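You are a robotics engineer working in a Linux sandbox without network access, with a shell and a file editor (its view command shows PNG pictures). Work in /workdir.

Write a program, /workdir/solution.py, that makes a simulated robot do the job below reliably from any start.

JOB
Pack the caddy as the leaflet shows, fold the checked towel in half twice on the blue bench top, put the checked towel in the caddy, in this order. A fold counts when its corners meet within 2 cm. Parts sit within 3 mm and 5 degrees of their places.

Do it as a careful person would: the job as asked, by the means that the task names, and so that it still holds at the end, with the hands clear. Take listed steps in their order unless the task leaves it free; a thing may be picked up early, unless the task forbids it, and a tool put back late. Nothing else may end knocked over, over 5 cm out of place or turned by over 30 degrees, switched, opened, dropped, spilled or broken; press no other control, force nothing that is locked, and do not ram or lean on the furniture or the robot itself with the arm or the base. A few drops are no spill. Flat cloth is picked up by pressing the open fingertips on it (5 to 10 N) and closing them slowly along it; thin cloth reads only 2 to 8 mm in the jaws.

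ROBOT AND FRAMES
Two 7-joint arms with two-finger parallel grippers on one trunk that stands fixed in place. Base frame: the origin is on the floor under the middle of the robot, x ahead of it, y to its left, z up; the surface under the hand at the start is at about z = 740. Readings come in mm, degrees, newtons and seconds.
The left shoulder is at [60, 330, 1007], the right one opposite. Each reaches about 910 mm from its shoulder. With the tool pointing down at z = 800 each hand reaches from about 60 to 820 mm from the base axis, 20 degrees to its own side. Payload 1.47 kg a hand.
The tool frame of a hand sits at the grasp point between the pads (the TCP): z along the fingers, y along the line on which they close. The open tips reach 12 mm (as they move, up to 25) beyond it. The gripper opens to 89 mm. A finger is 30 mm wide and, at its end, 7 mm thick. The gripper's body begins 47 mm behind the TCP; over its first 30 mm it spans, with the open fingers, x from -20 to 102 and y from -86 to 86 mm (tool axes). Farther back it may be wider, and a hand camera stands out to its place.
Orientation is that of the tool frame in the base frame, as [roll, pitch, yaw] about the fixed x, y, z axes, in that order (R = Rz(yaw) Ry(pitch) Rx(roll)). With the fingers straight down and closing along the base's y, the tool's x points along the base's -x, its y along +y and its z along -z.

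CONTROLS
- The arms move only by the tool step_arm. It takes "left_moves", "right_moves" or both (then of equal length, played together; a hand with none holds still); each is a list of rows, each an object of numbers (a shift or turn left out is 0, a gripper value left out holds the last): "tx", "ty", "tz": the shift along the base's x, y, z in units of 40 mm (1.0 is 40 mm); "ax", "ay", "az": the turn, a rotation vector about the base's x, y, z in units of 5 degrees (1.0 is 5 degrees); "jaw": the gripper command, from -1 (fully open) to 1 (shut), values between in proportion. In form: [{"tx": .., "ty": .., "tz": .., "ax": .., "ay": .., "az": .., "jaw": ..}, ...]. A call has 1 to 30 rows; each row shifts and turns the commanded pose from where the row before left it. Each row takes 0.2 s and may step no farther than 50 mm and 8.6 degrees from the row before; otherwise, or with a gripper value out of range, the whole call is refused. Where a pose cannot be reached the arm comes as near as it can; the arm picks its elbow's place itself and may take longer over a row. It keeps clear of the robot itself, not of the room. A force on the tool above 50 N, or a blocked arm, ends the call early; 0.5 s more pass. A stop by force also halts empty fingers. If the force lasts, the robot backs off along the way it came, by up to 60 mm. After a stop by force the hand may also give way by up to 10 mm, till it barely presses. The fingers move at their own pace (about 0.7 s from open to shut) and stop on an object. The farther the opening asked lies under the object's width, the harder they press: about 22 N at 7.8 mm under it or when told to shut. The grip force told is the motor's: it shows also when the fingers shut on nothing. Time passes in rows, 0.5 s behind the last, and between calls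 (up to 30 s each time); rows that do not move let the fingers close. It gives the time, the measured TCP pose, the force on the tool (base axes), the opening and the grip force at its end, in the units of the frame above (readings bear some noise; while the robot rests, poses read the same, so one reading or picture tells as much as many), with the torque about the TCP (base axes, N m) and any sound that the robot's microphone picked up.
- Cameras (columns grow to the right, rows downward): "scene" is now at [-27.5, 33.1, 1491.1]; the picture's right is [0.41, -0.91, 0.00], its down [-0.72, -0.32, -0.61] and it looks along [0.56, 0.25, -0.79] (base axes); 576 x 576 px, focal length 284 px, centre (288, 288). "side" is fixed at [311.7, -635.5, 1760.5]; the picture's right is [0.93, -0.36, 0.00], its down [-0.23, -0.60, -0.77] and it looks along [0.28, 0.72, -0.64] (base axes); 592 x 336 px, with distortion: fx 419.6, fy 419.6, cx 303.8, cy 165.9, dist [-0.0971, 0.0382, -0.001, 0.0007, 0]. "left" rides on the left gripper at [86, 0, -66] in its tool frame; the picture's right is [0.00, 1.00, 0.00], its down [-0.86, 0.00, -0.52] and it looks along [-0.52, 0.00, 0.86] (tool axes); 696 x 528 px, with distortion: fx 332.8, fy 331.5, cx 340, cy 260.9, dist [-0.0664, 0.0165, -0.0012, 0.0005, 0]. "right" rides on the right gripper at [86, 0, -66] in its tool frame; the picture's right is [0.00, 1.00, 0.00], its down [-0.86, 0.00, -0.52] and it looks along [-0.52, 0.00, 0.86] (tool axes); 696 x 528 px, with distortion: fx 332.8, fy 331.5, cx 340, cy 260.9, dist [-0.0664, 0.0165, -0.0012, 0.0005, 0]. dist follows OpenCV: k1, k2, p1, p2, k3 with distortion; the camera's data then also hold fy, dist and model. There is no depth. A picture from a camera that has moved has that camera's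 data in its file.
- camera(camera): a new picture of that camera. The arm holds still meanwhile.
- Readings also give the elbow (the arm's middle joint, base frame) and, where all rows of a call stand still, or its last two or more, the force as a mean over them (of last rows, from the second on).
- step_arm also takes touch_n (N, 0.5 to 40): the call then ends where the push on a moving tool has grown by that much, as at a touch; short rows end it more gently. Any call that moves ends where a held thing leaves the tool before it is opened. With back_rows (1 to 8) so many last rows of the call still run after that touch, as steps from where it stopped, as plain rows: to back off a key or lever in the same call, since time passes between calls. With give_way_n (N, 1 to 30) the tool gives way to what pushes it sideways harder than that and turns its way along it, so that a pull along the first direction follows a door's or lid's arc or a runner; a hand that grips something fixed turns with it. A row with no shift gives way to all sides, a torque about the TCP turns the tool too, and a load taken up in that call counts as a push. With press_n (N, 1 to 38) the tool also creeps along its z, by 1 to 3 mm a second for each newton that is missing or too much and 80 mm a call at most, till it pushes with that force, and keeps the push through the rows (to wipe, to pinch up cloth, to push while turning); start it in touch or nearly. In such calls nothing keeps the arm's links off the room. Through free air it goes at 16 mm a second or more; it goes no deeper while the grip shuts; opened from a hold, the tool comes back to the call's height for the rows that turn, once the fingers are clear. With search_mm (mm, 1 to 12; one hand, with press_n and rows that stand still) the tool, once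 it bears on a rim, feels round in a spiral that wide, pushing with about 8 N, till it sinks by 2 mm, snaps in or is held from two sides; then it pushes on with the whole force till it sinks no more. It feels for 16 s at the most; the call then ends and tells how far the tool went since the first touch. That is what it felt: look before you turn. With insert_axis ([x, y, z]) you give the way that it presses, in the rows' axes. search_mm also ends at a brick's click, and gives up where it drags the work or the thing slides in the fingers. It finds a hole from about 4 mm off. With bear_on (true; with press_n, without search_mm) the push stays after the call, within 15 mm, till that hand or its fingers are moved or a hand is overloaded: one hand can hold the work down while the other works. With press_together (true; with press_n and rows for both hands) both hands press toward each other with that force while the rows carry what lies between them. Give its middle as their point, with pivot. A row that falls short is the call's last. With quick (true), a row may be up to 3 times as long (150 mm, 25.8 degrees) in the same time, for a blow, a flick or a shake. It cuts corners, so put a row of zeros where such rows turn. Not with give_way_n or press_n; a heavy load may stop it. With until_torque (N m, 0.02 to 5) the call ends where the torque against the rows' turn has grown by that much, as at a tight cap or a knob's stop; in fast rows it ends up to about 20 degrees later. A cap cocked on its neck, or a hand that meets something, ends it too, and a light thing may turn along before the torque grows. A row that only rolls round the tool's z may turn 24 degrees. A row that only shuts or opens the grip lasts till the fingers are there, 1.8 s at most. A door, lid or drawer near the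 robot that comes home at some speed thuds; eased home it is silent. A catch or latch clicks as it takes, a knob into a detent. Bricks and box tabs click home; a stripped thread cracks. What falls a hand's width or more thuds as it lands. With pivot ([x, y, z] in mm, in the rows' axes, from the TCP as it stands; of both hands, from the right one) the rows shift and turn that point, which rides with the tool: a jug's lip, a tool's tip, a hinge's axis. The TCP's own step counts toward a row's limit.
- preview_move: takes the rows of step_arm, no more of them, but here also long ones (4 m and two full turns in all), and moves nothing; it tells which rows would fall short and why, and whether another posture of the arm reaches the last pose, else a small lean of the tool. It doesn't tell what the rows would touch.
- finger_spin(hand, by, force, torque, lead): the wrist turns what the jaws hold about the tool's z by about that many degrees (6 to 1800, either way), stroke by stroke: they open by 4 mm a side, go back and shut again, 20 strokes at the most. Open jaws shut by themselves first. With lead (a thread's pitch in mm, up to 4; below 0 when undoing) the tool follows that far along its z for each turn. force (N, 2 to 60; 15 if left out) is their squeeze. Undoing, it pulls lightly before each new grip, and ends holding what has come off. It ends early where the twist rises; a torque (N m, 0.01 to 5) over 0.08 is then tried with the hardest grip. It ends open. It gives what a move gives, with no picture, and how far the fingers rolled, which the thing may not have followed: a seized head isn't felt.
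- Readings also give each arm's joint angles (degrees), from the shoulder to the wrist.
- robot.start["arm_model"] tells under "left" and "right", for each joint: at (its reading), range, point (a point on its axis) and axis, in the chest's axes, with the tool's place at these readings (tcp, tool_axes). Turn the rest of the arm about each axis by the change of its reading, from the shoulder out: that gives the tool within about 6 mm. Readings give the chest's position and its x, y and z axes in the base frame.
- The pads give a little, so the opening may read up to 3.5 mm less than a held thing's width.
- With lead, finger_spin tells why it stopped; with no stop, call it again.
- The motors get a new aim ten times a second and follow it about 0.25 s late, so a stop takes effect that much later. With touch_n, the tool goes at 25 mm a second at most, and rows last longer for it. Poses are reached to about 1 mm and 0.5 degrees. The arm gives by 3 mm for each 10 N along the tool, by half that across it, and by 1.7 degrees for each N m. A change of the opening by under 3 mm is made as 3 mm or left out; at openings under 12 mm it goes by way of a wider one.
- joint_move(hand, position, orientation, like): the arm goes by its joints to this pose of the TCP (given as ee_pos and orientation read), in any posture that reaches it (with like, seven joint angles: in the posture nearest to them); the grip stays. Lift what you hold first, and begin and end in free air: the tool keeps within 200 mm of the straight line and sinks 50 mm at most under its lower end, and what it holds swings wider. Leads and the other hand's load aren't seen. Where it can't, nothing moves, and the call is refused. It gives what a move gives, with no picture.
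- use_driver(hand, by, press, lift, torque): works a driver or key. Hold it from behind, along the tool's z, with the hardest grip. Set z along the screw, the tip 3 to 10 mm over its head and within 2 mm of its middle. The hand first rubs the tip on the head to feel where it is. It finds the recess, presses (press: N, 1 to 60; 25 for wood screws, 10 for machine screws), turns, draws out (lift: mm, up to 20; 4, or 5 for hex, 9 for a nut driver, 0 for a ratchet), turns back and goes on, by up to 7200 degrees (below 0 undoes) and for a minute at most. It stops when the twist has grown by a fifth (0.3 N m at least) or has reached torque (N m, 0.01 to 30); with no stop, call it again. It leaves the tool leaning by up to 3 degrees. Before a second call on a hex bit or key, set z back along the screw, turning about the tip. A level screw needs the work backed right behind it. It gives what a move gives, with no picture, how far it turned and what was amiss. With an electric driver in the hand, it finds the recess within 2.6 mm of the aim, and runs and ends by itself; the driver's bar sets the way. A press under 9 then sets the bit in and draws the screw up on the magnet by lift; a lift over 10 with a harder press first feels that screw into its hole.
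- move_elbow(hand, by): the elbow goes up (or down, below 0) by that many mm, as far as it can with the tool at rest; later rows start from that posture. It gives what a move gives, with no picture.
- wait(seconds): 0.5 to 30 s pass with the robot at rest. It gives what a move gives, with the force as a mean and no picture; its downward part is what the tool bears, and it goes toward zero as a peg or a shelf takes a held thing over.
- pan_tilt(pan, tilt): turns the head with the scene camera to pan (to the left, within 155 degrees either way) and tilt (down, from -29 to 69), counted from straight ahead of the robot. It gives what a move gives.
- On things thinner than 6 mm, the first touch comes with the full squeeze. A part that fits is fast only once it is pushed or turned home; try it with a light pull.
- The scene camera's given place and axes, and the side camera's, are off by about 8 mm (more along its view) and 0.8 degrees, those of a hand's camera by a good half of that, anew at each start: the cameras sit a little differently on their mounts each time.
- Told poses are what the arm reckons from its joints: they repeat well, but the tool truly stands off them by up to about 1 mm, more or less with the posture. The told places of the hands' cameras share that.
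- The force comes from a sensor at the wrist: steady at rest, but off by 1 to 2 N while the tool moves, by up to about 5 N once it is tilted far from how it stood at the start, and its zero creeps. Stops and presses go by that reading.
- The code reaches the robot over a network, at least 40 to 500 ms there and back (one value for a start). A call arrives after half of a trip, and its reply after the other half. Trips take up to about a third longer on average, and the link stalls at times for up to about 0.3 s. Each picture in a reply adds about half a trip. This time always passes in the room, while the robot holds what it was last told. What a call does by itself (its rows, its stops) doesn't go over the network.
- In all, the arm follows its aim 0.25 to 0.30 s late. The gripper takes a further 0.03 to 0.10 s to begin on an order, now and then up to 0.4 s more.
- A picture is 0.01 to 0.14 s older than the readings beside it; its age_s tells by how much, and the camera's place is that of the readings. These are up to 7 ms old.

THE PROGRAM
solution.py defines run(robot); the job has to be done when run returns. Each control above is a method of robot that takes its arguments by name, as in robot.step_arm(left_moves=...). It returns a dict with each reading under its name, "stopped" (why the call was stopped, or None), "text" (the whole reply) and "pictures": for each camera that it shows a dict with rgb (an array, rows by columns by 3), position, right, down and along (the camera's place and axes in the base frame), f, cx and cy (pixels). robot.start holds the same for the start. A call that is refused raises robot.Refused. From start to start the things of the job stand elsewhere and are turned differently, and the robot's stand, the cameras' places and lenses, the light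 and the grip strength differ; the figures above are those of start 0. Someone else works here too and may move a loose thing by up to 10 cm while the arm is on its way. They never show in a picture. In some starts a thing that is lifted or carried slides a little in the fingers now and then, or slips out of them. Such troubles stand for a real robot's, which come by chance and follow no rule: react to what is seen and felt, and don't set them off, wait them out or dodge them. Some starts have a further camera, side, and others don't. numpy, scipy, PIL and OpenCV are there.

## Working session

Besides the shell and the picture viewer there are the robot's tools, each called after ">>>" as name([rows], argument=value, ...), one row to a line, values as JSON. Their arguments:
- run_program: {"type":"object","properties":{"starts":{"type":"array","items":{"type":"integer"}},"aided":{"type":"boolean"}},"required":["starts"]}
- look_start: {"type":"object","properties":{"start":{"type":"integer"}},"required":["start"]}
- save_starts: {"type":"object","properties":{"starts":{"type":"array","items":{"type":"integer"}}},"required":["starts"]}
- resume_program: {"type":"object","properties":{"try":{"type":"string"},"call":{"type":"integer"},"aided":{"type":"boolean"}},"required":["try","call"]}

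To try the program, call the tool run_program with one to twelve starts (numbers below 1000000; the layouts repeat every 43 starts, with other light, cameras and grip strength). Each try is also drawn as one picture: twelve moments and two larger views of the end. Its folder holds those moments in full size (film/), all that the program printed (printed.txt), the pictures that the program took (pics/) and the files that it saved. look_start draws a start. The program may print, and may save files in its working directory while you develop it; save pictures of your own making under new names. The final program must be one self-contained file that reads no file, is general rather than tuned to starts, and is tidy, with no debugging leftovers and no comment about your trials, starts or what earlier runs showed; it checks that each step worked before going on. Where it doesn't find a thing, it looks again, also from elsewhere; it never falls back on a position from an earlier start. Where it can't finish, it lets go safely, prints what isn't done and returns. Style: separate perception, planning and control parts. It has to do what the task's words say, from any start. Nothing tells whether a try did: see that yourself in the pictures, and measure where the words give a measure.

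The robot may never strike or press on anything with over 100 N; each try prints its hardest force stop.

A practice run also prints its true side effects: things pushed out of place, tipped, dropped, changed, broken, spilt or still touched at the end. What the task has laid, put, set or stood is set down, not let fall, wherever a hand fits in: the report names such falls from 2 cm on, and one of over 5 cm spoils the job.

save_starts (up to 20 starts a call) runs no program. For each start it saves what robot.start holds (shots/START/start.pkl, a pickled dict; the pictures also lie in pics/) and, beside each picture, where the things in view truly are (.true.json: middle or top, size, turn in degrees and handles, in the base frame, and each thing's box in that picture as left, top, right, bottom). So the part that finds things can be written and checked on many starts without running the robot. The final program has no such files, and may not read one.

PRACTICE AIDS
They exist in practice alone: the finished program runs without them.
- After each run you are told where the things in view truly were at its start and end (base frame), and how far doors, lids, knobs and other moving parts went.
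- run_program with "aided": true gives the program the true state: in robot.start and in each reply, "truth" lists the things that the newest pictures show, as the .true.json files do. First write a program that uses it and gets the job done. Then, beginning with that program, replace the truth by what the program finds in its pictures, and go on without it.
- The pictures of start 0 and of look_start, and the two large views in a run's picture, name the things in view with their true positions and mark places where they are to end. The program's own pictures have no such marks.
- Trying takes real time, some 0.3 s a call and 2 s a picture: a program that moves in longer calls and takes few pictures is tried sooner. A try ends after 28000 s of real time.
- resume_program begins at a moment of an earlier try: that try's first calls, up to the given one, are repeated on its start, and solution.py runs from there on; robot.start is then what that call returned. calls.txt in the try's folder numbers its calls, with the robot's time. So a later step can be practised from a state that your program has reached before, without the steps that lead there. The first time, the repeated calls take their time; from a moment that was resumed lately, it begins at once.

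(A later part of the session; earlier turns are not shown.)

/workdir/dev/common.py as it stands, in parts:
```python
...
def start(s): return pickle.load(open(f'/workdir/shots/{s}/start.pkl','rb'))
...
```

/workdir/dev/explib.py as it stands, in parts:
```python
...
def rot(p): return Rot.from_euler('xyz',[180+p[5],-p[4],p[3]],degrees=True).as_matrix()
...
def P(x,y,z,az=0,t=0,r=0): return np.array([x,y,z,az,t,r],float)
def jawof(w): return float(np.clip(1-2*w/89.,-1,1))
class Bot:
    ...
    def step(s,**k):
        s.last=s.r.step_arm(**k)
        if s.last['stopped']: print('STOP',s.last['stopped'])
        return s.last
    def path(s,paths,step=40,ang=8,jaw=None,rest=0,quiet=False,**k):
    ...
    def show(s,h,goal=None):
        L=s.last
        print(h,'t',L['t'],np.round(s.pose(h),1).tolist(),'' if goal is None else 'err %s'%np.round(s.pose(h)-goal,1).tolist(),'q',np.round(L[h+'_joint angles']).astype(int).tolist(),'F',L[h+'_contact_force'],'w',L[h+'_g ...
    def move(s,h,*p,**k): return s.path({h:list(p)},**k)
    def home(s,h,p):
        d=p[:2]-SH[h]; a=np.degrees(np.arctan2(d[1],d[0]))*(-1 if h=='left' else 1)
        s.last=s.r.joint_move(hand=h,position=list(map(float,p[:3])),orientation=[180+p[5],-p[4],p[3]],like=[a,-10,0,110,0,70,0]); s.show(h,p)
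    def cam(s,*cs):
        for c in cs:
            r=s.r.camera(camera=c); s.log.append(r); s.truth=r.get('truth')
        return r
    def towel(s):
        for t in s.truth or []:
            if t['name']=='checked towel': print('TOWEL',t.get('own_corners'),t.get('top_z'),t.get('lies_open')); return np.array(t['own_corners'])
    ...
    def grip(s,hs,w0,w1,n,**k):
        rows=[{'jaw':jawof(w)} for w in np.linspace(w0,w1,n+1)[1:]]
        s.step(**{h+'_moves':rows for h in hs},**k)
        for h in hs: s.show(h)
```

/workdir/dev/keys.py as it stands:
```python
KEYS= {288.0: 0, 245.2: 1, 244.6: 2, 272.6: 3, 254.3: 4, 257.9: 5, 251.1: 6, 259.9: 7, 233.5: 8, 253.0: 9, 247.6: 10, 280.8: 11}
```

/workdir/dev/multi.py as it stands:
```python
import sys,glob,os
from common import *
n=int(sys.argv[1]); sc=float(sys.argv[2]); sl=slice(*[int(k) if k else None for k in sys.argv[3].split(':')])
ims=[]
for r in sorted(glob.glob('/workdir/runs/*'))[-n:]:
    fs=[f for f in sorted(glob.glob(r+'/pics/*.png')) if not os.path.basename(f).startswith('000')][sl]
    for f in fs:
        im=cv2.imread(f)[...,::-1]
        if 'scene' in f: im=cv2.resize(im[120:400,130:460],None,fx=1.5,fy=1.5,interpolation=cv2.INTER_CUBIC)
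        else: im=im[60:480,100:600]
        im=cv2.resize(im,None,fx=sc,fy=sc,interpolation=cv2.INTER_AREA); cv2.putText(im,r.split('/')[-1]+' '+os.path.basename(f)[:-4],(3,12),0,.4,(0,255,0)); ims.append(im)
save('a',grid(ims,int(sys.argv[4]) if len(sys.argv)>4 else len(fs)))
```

View /workdir/view/a.png

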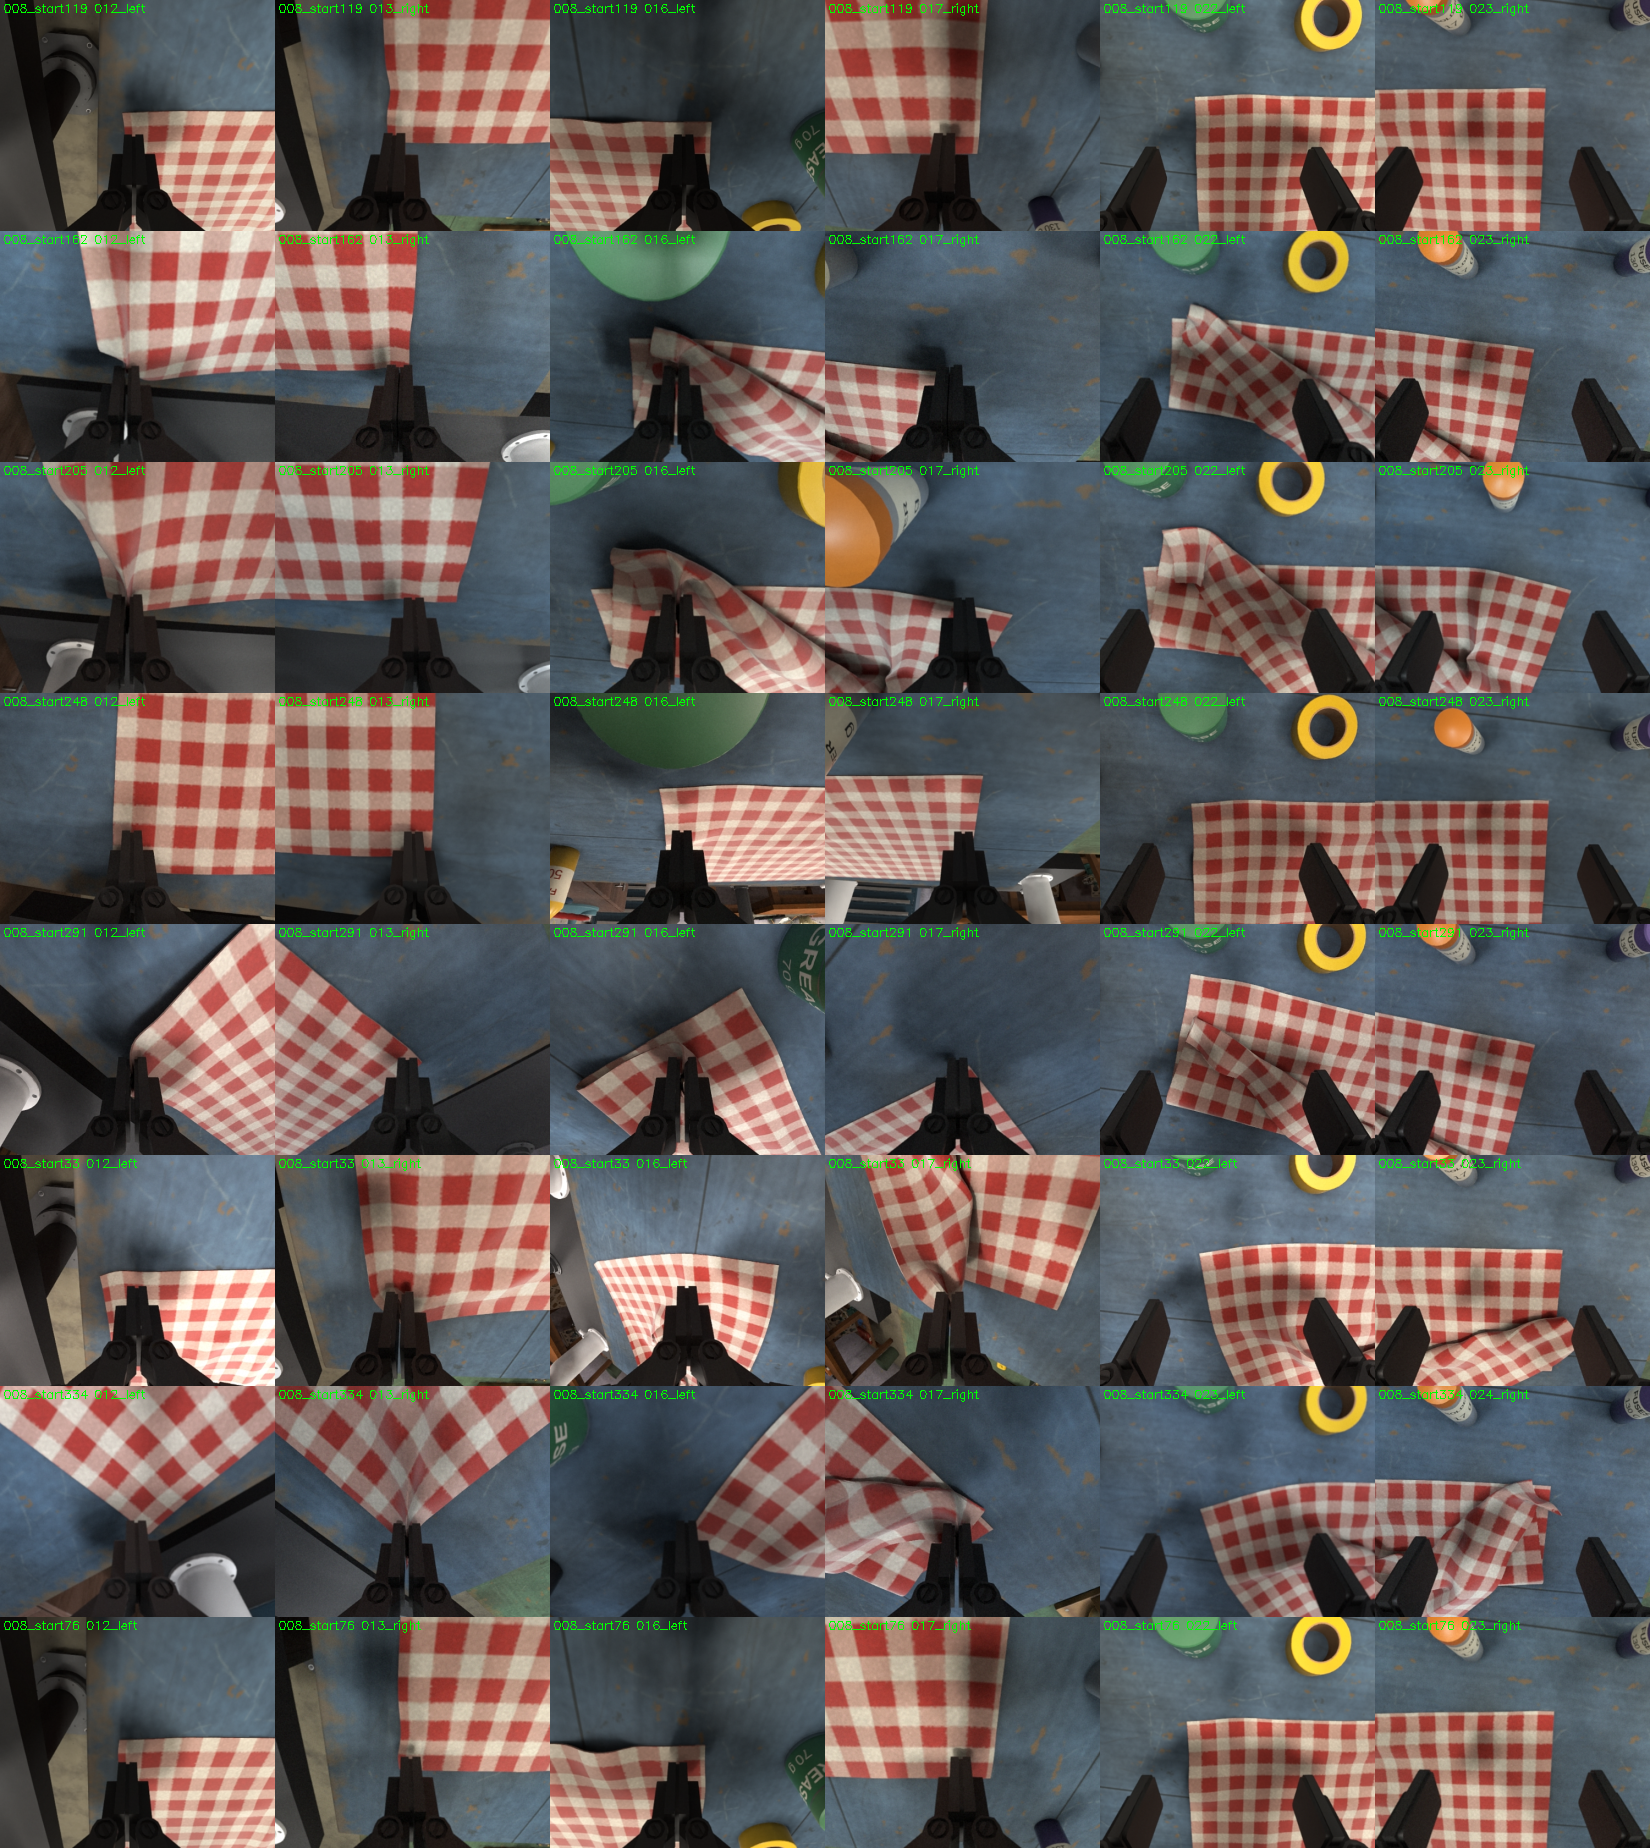

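```bash
cd /workdir; cat >> dev/explib.py <<'E'
_f=open('log.txt','w'); say=print
def print(*a): say(*a,file=_f,flush=True)
Z=835
def tip(q,z,az,t=0,r=0):
    p=P(q[0],q[1],Z+z,az,t,r); R=rot(p); p[:3]-=R[:,2]*24.5; p[2]+=15*abs(R[2,0])+7*abs(R[2,1]); return p
def pinch(b,G,A,W,F=7,step=5,T=None):
    T=T or {h:0 for h in G}
    b.path({h:[tip(G[h],100,A[h],T[h]),tip(G[h],14,A[h],T[h])] for h in G},jaw=W,quiet=True)
    for h in G: b.move(h,tip(G[h],-16,A[h],T[h]),step=2.5,touch_n=3,quiet=True)
    ws=[W]*3+list(np.arange(W-step,13,-step))+[0]*4
    b.step(**{h+'_moves':[{'jaw':jawof(w)} for w in ws] for h in G},press_n=F)
    for h in G: b.show(h)
    return [b.last[h+'_grip_width'] for h in G]
E
cat dev/explib.py dev/keys.py > solution.py; cat >> solution.py <<'E'
def run(robot):
    b=Bot(robot)
    k=KEYS[robot.start['pictures']['scene']['f']]
    V=[(60,25,60,0,7),(50,25,75,0,7),(70,35,85,0,10),(60,50,60,25,10),(60,25,75,-25,7),(45,20,50,0,10)][k]
    W,iv,W2,off,F=V
    c=b.towel()[:,:2]
    b.home('left',P(400,380,1100,0)); b.home('right',P(350,-30,1100,0))
    u=c[1]-c[0]+c[2]-c[3]; u/=np.linalg.norm(u); v=np.array([-u[1],u[0]]); az=np.degrees(np.arctan2(u[1],u[0]))
    G={'left':(c[3]+c[2])/2-v*iv,'right':(c[0]+c[1])/2+v*iv}; A={'left':az-90,'right':az+90}
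    w=pinch(b,G,A,W,F)
    b.path({h:[tip(G[h],130,A[h])] for h in G},step=15)
    b.cam('scene'); b.towel()
    b.path({h:[tip(G[h]+u*d,z,A[h]) for d,z in [(40,135),(20,105),(-70,20),(-110,8)]] for h in G},step=15)
    b.cam('left'); b.towel()
    b.grip(G,0,30,2)
    b.path({h:[tip(G[h]+u*d,z,A[h]) for d,z in [(-160,10),(-160,120)]] for h in G},step=15,quiet=True)
    m=(G['left']+G['right'])/2-u*70
    b.path({'left':[P(*(m-u*20),Z+200,az,20)],'right':[P(350,-200,1100,40)]},jaw=89,quiet=True)
    b.cam('left'); c=b.towel(); say(V,'w',w,'gaps',c[0]-c[1],c[3]-c[2]); c=c[:,:2]
    v=c[3]+c[2]-c[1]-c[0]; v/=np.linalg.norm(v); u=np.array([v[1],-v[0]]); az=np.degrees(np.arctan2(u[1],u[0]))
    G={'left':c.mean(0)-u*(68-off)}; A={'left':az}
    w=pinch(b,G,A,W2,F)
    b.cam('left')
    b.path({h:[tip(G[h],175,A[h])] for h in G},step=15)
    b.path({'right':[P(*(G['left']+[-150,-230]),Z+200,20+180-60,-20)]}) if 0 else None
    b.cam('scene'); b.towel()
    b.path({h:[tip(G[h]+v*d,z,A[h]) for d,z in [(70,175),(50,140),(-70,25),(-120,10)]] for h in G},step=15)
    b.cam('left'); b.towel()
    b.grip(G,0,30,2)
    b.path({h:[tip(G[h]+v*d,z,A[h]) for d,z in [(-175,13),(-175,120)]] for h in G},step=15,quiet=True)
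    b.move('left',P(*(G['left']-v*50-u*20),Z+130,az,20),jaw=89)
    b.cam('left'); c=b.towel(); say('w',w,'gaps',(c-c[1]).tolist())
E
```

```text
(no output)
```

>>> run_program(starts=[33,76,119,162,205,248], aided=true)

```text
start 33: the program ran to its end; ended at 69 s after 26 calls; force stops 0; side effects: none; picture: runs/009_start33/film.png
truly, at the start (base frame, mm): wooden caddy middle [496.0, 670.0, 861.0], turned 76.0 degrees; oil bottle middle [435.0, 460.0, 890.0], turned -73.0 degrees; tape roll middle [653.0, 224.0, 844.0], turned -108.0 degrees; round capacitor middle [722.0, 49.0, 869.0], turned 127.0 degrees; pocket torch middle [586.0, 457.0, 890.0], turned -32.0 degrees; grease tin middle [653.0, 336.0, 858.0], turned 79.0 degrees; solder tube middle [657.0, 73.0, 872.0], turned -40.0 degrees; copper wire reel middle [806.0, 133.0, 860.0], turned -126.0 degrees; fuse tube middle [680.0, -75.0, 862.0], turned 43.0 degrees; checked towel middle [454.0, 149.0, 836.0], its own corners [[334.0, -44.0, 836.0], [611.0, -12.0, 836.0], [566.0, 340.0, 836.0], [298.0, 312.0, 836.0]], 100% lying open; blue bench top top [685.0, 395.0, 835.0], turned -90.0 degrees; caddy top [552.0, 656.0, 843.0], turned 76.0 degrees; run capacitor middle [581.0, -278.0, 749.0], turned -82.0 degrees
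truly, at the end (base frame, mm): wooden caddy middle [496.0, 670.0, 861.0], turned 76.0 degrees; oil bottle middle [435.0, 460.0, 890.0], turned -73.0 degrees; tape roll middle [653.0, 224.0, 844.0], turned -108.0 degrees; round capacitor middle [722.0, 49.0, 869.0], turned 127.0 degrees; pocket torch middle [586.0, 457.0, 890.0], turned -32.0 degrees; grease tin middle [653.0, 336.0, 858.0], turned 79.0 degrees; solder tube middle [657.0, 73.0, 872.0], turned -40.0 degrees; copper wire reel middle [806.0, 133.0, 860.0], turned -126.0 degrees; fuse tube middle [680.0, -75.0, 862.0], turned 43.0 degrees; checked towel middle [401.0, 58.0, 841.0], its own corners [[443.0, 166.0, 836.0], [456.0, 142.0, 836.0], [455.0, 147.0, 838.0], [420.0, 158.0, 838.0]], 26% lying open; caddy top [552.0, 656.0, 843.0], turned 76.0 degrees; run capacitor middle [581.0, -278.0, 749.0], turned -82.0 degrees
(60, 25, 60, 0, 7) w [2.7, 2.4] gaps [-2. -3. -1.] [-2.  0. -2.]
w [5.9] gaps [[-13.0, 24.0, 0.0], [0.0, 0.0, 0.0], [-1.0, 5.0, 2.0], [-36.0, 16.0, 2.0]]

start 76: the program ran to its end; ended at 73 s after 26 calls; force stops 0; side effects: none; picture: runs/009_start76/film.png
truly, at the start (base frame, mm): wooden caddy middle [496.0, 670.0, 861.0], turned 76.0 degrees; oil bottle middle [435.0, 460.0, 890.0], turned -73.0 degrees; tape roll middle [653.0, 224.0, 844.0], turned -108.0 degrees; round capacitor middle [722.0, 49.0, 869.0], turned 127.0 degrees; pocket torch middle [586.0, 457.0, 890.0], turned -32.0 degrees; grease tin middle [653.0, 336.0, 858.0], turned 79.0 degrees; solder tube middle [657.0, 73.0, 872.0], turned -40.0 degrees; copper wire reel middle [806.0, 133.0, 860.0], turned -126.0 degrees; fuse tube middle [680.0, -75.0, 862.0], turned 43.0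 degrees; checked towel middle [454.0, 149.0, 836.0], its own corners [[334.0, -44.0, 836.0], [611.0, -12.0, 836.0], [566.0, 340.0, 836.0], [298.0, 312.0, 836.0]], 100% lying open; blue bench top top [685.0, 395.0, 835.0], turned -90.0 degrees; caddy top [552.0, 656.0, 843.0], turned 76.0 degrees
truly, at the end (base frame, mm): wooden caddy middle [496.0, 670.0, 861.0], turned 76.0 degrees; oil bottle middle [435.0, 460.0, 890.0], turned -73.0 degrees; tape roll middle [653.0, 224.0, 844.0], turned -108.0 degrees; round capacitor middle [722.0, 49.0, 869.0], turned 127.0 degrees; pocket torch middle [586.0, 457.0, 890.0], turned -32.0 degrees; grease tin middle [653.0, 336.0, 858.0], turned 79.0 degrees; solder tube middle [657.0, 73.0, 872.0], turned -40.0 degrees; copper wire reel middle [806.0, 133.0, 860.0], turned -126.0 degrees; fuse tube middle [680.0, -75.0, 862.0], turned 43.0 degrees; checked towel middle [412.0, 58.0, 839.0], its own corners [[471.0, 157.0, 836.0], [474.0, 149.0, 836.0], [461.0, 147.0, 840.0], [457.0, 151.0, 839.0]], 27% lying open; blue bench top top [685.0, 395.0, 835.0], turned -90.0 degrees; caddy top [552.0, 656.0, 843.0], turned 76.0 degrees; run capacitor middle [581.0, -278.0, 749.0], turned -82.0 degrees
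(50, 25, 75, 0, 7) w [2.3, 2.3] gaps [-3. -3. -1.] [-2.  0. -2.]
w [3.2] gaps [[-3.0, 8.0, 0.0], [0.0, 0.0, 0.0], [-13.0, -2.0, 4.0], [-17.0, 2.0, 3.0]]

start 119: the program ran to its end; ended at 76 s after 26 calls; force stops 0; side effects: none; picture: runs/009_start119/film.png
truly, at the start (base frame, mm): wooden caddy middle [496.0, 670.0, 861.0], turned 76.0 degrees; oil bottle middle [435.0, 460.0, 890.0], turned -73.0 degrees; tape roll middle [653.0, 224.0, 844.0], turned -108.0 degrees; round capacitor middle [722.0, 49.0, 869.0], turned 127.0 degrees; pocket torch middle [586.0, 457.0, 890.0], turned -32.0 degrees; grease tin middle [653.0, 336.0, 858.0], turned 79.0 degrees; solder tube middle [657.0, 73.0, 872.0], turned -40.0 degrees; copper wire reel middle [806.0, 133.0, 860.0], turned -126.0 degrees; fuse tube middle [680.0, -75.0, 862.0], turned 43.0 degrees; checked towel middle [454.0, 149.0, 836.0], its own corners [[334.0, -44.0, 836.0], [611.0, -12.0, 836.0], [566.0, 340.0, 836.0], [298.0, 312.0, 836.0]], 100% lying open; blue bench top top [685.0, 395.0, 835.0], turned -90.0 degrees; caddy top [552.0, 656.0, 843.0], turned 76.0 degrees
truly, at the end (base frame, mm): wooden caddy middle [496.0, 670.0, 861.0], turned 76.0 degrees; oil bottle middle [435.0, 460.0, 890.0], turned -73.0 degrees; tape roll middle [653.0, 224.0, 844.0], turned -108.0 degrees; round capacitor middle [722.0, 49.0, 869.0], turned 127.0 degrees; pocket torch middle [586.0, 457.0, 890.0], turned -32.0 degrees; grease tin middle [653.0, 336.0, 858.0], turned 79.0 degrees; solder tube middle [657.0, 73.0, 872.0], turned -40.0 degrees; copper wire reel middle [806.0, 133.0, 860.0], turned -126.0 degrees; fuse tube middle [680.0, -75.0, 862.0], turned 43.0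 degrees; checked towel middle [388.0, 56.0, 844.0], its own corners [[409.0, 162.0, 836.0], [402.0, 102.0, 836.0], [435.0, 148.0, 836.0], [414.0, 166.0, 837.0]], 26% lying open; blue bench top top [685.0, 395.0, 835.0], turned -90.0 degrees; caddy top [552.0, 656.0, 843.0], turned 76.0 degrees; run capacitor middle [581.0, -278.0, 749.0], turned -82.0 degrees
(70, 35, 85, 0, 10) w [12.0, 3.2] gaps [-2.  0. -2.] [-6. -1. -1.]
w [6.4] gaps [[7.0, 60.0, 0.0], [0.0, 0.0, 0.0], [33.0, 46.0, 0.0], [12.0, 64.0, 1.0]]

start 162: the program ran to its end; ended at 71 s after 26 calls; force stops 0; side effects: none; picture: runs/009_start162/film.png
truly, at the start (base frame, mm): wooden caddy middle [496.0, 670.0, 861.0], turned 76.0 degrees; oil bottle middle [435.0, 460.0, 890.0], turned -73.0 degrees; tape roll middle [653.0, 224.0, 844.0], turned -108.0 degrees; round capacitor middle [722.0, 49.0, 869.0], turned 127.0 degrees; pocket torch middle [586.0, 457.0, 890.0], turned -32.0 degrees; grease tin middle [653.0, 336.0, 858.0], turned 79.0 degrees; solder tube middle [657.0, 73.0, 872.0], turned -40.0 degrees; copper wire reel middle [806.0, 133.0, 860.0], turned -126.0 degrees; fuse tube middle [680.0, -75.0, 862.0], turned 43.0 degrees; checked towel middle [454.0, 149.0, 836.0], its own corners [[334.0, -44.0, 836.0], [611.0, -12.0, 836.0], [566.0, 340.0, 836.0], [298.0, 312.0, 836.0]], 100% lying open; blue bench top top [685.0, 395.0, 835.0], turned -90.0 degrees; caddy top [552.0, 656.0, 843.0], turned 76.0 degrees
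truly, at the end (base frame, mm): wooden caddy middle [496.0, 670.0, 861.0], turned 76.0 degrees; oil bottle middle [435.0, 460.0, 890.0], turned -73.0 degrees; tape roll middle [653.0, 224.0, 844.0], turned -108.0 degrees; round capacitor middle [722.0, 49.0, 869.0], turned 127.0 degrees; pocket torch middle [586.0, 457.0, 890.0], turned -32.0 degrees; grease tin middle [653.0, 336.0, 858.0], turned 79.0 degrees; solder tube middle [657.0, 73.0, 872.0], turned -40.0 degrees; copper wire reel middle [806.0, 133.0, 860.0], turned -126.0 degrees; fuse tube middle [680.0, -75.0, 862.0], turned 43.0 degrees; checked towel middle [414.0, 84.0, 844.0], its own corners [[458.0, 155.0, 836.0], [476.0, 161.0, 836.0], [494.0, 151.0, 836.0], [454.0, 182.0, 837.0]], 25% lying open; caddy top [552.0, 656.0, 843.0], turned 76.0 degrees; run capacitor middle [581.0, -278.0, 749.0], turned -82.0 degrees
(60, 50, 60, 25, 10) w [6.8, 2.0] gaps [-2. -7. -3.] [ 0. -2. -2.]
w [8.4] gaps [[-18.0, -6.0, 0.0], [0.0, 0.0, 0.0], [18.0, -10.0, 0.0], [-22.0, 21.0, 1.0]]

start 205: the program ran to its end; ended at 69 s after 26 calls; force stops 0; side effects: none; picture: runs/009_start205/film.png
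truly, at the start (base frame, mm): wooden caddy middle [496.0, 670.0, 861.0], turned 76.0 degrees; oil bottle middle [435.0, 460.0, 890.0], turned -73.0 degrees; tape roll middle [653.0, 224.0, 844.0], turned -108.0 degrees; round capacitor middle [722.0, 49.0, 869.0], turned 127.0 degrees; pocket torch middle [586.0, 457.0, 890.0], turned -32.0 degrees; grease tin middle [653.0, 336.0, 858.0], turned 79.0 degrees; solder tube middle [657.0, 73.0, 872.0], turned -40.0 degrees; copper wire reel middle [806.0, 133.0, 860.0], turned -126.0 degrees; fuse tube middle [680.0, -75.0, 862.0], turned 43.0 degrees; checked towel middle [454.0, 149.0, 836.0], its own corners [[334.0, -44.0, 836.0], [611.0, -12.0, 836.0], [566.0, 340.0, 836.0], [298.0, 312.0, 836.0]], 100% lying open; blue bench top top [685.0, 395.0, 835.0], turned -90.0 degrees; caddy top [552.0, 656.0, 843.0], turned 76.0 degrees
truly, at the end (base frame, mm): wooden caddy middle [496.0, 670.0, 861.0], turned 76.0 degrees; oil bottle middle [435.0, 460.0, 890.0], turned -73.0 degrees; tape roll middle [653.0, 224.0, 844.0], turned -108.0 degrees; round capacitor middle [722.0, 49.0, 869.0], turned 127.0 degrees; pocket torch middle [586.0, 457.0, 890.0], turned -32.0 degrees; grease tin middle [653.0, 336.0, 858.0], turned 79.0 degrees; solder tube middle [657.0, 73.0, 872.0], turned -40.0 degrees; copper wire reel middle [806.0, 133.0, 860.0], turned -126.0 degrees; fuse tube middle [680.0, -75.0, 862.0], turned 43.0 degrees; checked towel middle [402.0, 56.0, 839.0], its own corners [[448.0, 168.0, 836.0], [456.0, 152.0, 836.0], [444.0, 144.0, 841.0], [447.0, 145.0, 839.0]], 29% lying open; blue bench top top [685.0, 395.0, 835.0], turned -90.0 degrees; caddy top [552.0, 656.0, 843.0], turned 76.0 degrees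; run capacitor middle [581.0, -278.0, 749.0], turned -82.0 degrees
(60, 25, 75, -25, 7) w [7.2, 2.3] gaps [-2. -4. -1.] [ 0. -1. -2.]
w [3.6] gaps [[-8.0, 16.0, 0.0], [0.0, 0.0, 0.0], [-12.0, -8.0, 5.0], [-9.0, -7.0, 3.0]]

start 248: the program ran to its end; ended at 67 s after 26 calls; force stops 0; side effects: none; picture: runs/009_start248/film.png
truly, at the start (base frame, mm): wooden caddy middle [496.0, 670.0, 861.0], turned 76.0 degrees; oil bottle middle [435.0, 459.0, 890.0], turned -73.0 degrees; tape roll middle [653.0, 224.0, 844.0], turned -108.0 degrees; round capacitor middle [722.0, 48.0, 869.0], turned 127.0 degrees; pocket torch middle [586.0, 457.0, 890.0], turned -32.0 degrees; grease tin middle [654.0, 336.0, 858.0], turned 79.0 degrees; solder tube middle [657.0, 73.0, 872.0], turned -40.0 degrees; copper wire reel middle [807.0, 133.0, 860.0], turned -126.0 degrees; fuse tube middle [680.0, -75.0, 862.0], turned 43.0 degrees; checked towel middle [454.0, 149.0, 836.0], its own corners [[334.0, -44.0, 836.0], [611.0, -12.0, 836.0], [566.0, 340.0, 836.0], [298.0, 312.0, 836.0]], 100% lying open; blue bench top top [685.0, 395.0, 835.0], turned -90.0 degrees; caddy top [552.0, 656.0, 843.0], turned 76.0 degrees; open fan base middle [640.0, -490.0, 775.0], turned -90.0 degrees; run capacitor middle [580.0, -278.0, 749.0], turned -82.0 degrees; speed switch middle [660.0, -283.0, 750.0], turned -96.0 degrees; cross screw middle [585.0, -683.0, 760.0], turned 90.0 degrees
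truly, at the end (base frame, mm): wooden caddy middle [496.0, 670.0, 861.0], turned 76.0 degrees; oil bottle middle [435.0, 459.0, 890.0], turned -73.0 degrees; tape roll middle [653.0, 224.0, 844.0], turned -108.0 degrees; round capacitor middle [722.0, 48.0, 869.0], turned 127.0 degrees; pocket torch middle [586.0, 457.0, 890.0], turned -32.0 degrees; grease tin middle [654.0, 336.0, 858.0], turned 79.0 degrees; solder tube middle [657.0, 73.0, 872.0], turned -40.0 degrees; copper wire reel middle [807.0, 133.0, 860.0], turned -126.0 degrees; fuse tube middle [680.0, -75.0, 862.0], turned 43.0 degrees; checked towel middle [398.0, 90.0, 839.0], its own corners [[439.0, 189.0, 836.0], [435.0, 162.0, 836.0], [449.0, 184.0, 843.0], [440.0, 192.0, 837.0]], 28% lying open; blue bench top top [685.0, 395.0, 835.0], turned -90.0 degrees; caddy top [552.0, 656.0, 843.0], turned 76.0 degrees; run capacitor middle [580.0, -278.0, 749.0], turned -82.0 degrees
(45, 20, 50, 0, 10) w [6.7, 2.3] gaps [-2. -3. -1.] [ 0. -2. -2.]
w [6.4] gaps [[4.0, 27.0, 0.0], [0.0, 0.0, 0.0], [14.0, 22.0, 7.0], [5.0, 30.0, 1.0]]
```

```bash
cd /workdir/dev; python3 multi.py 6 .55 :
```

```text
(no output)
```

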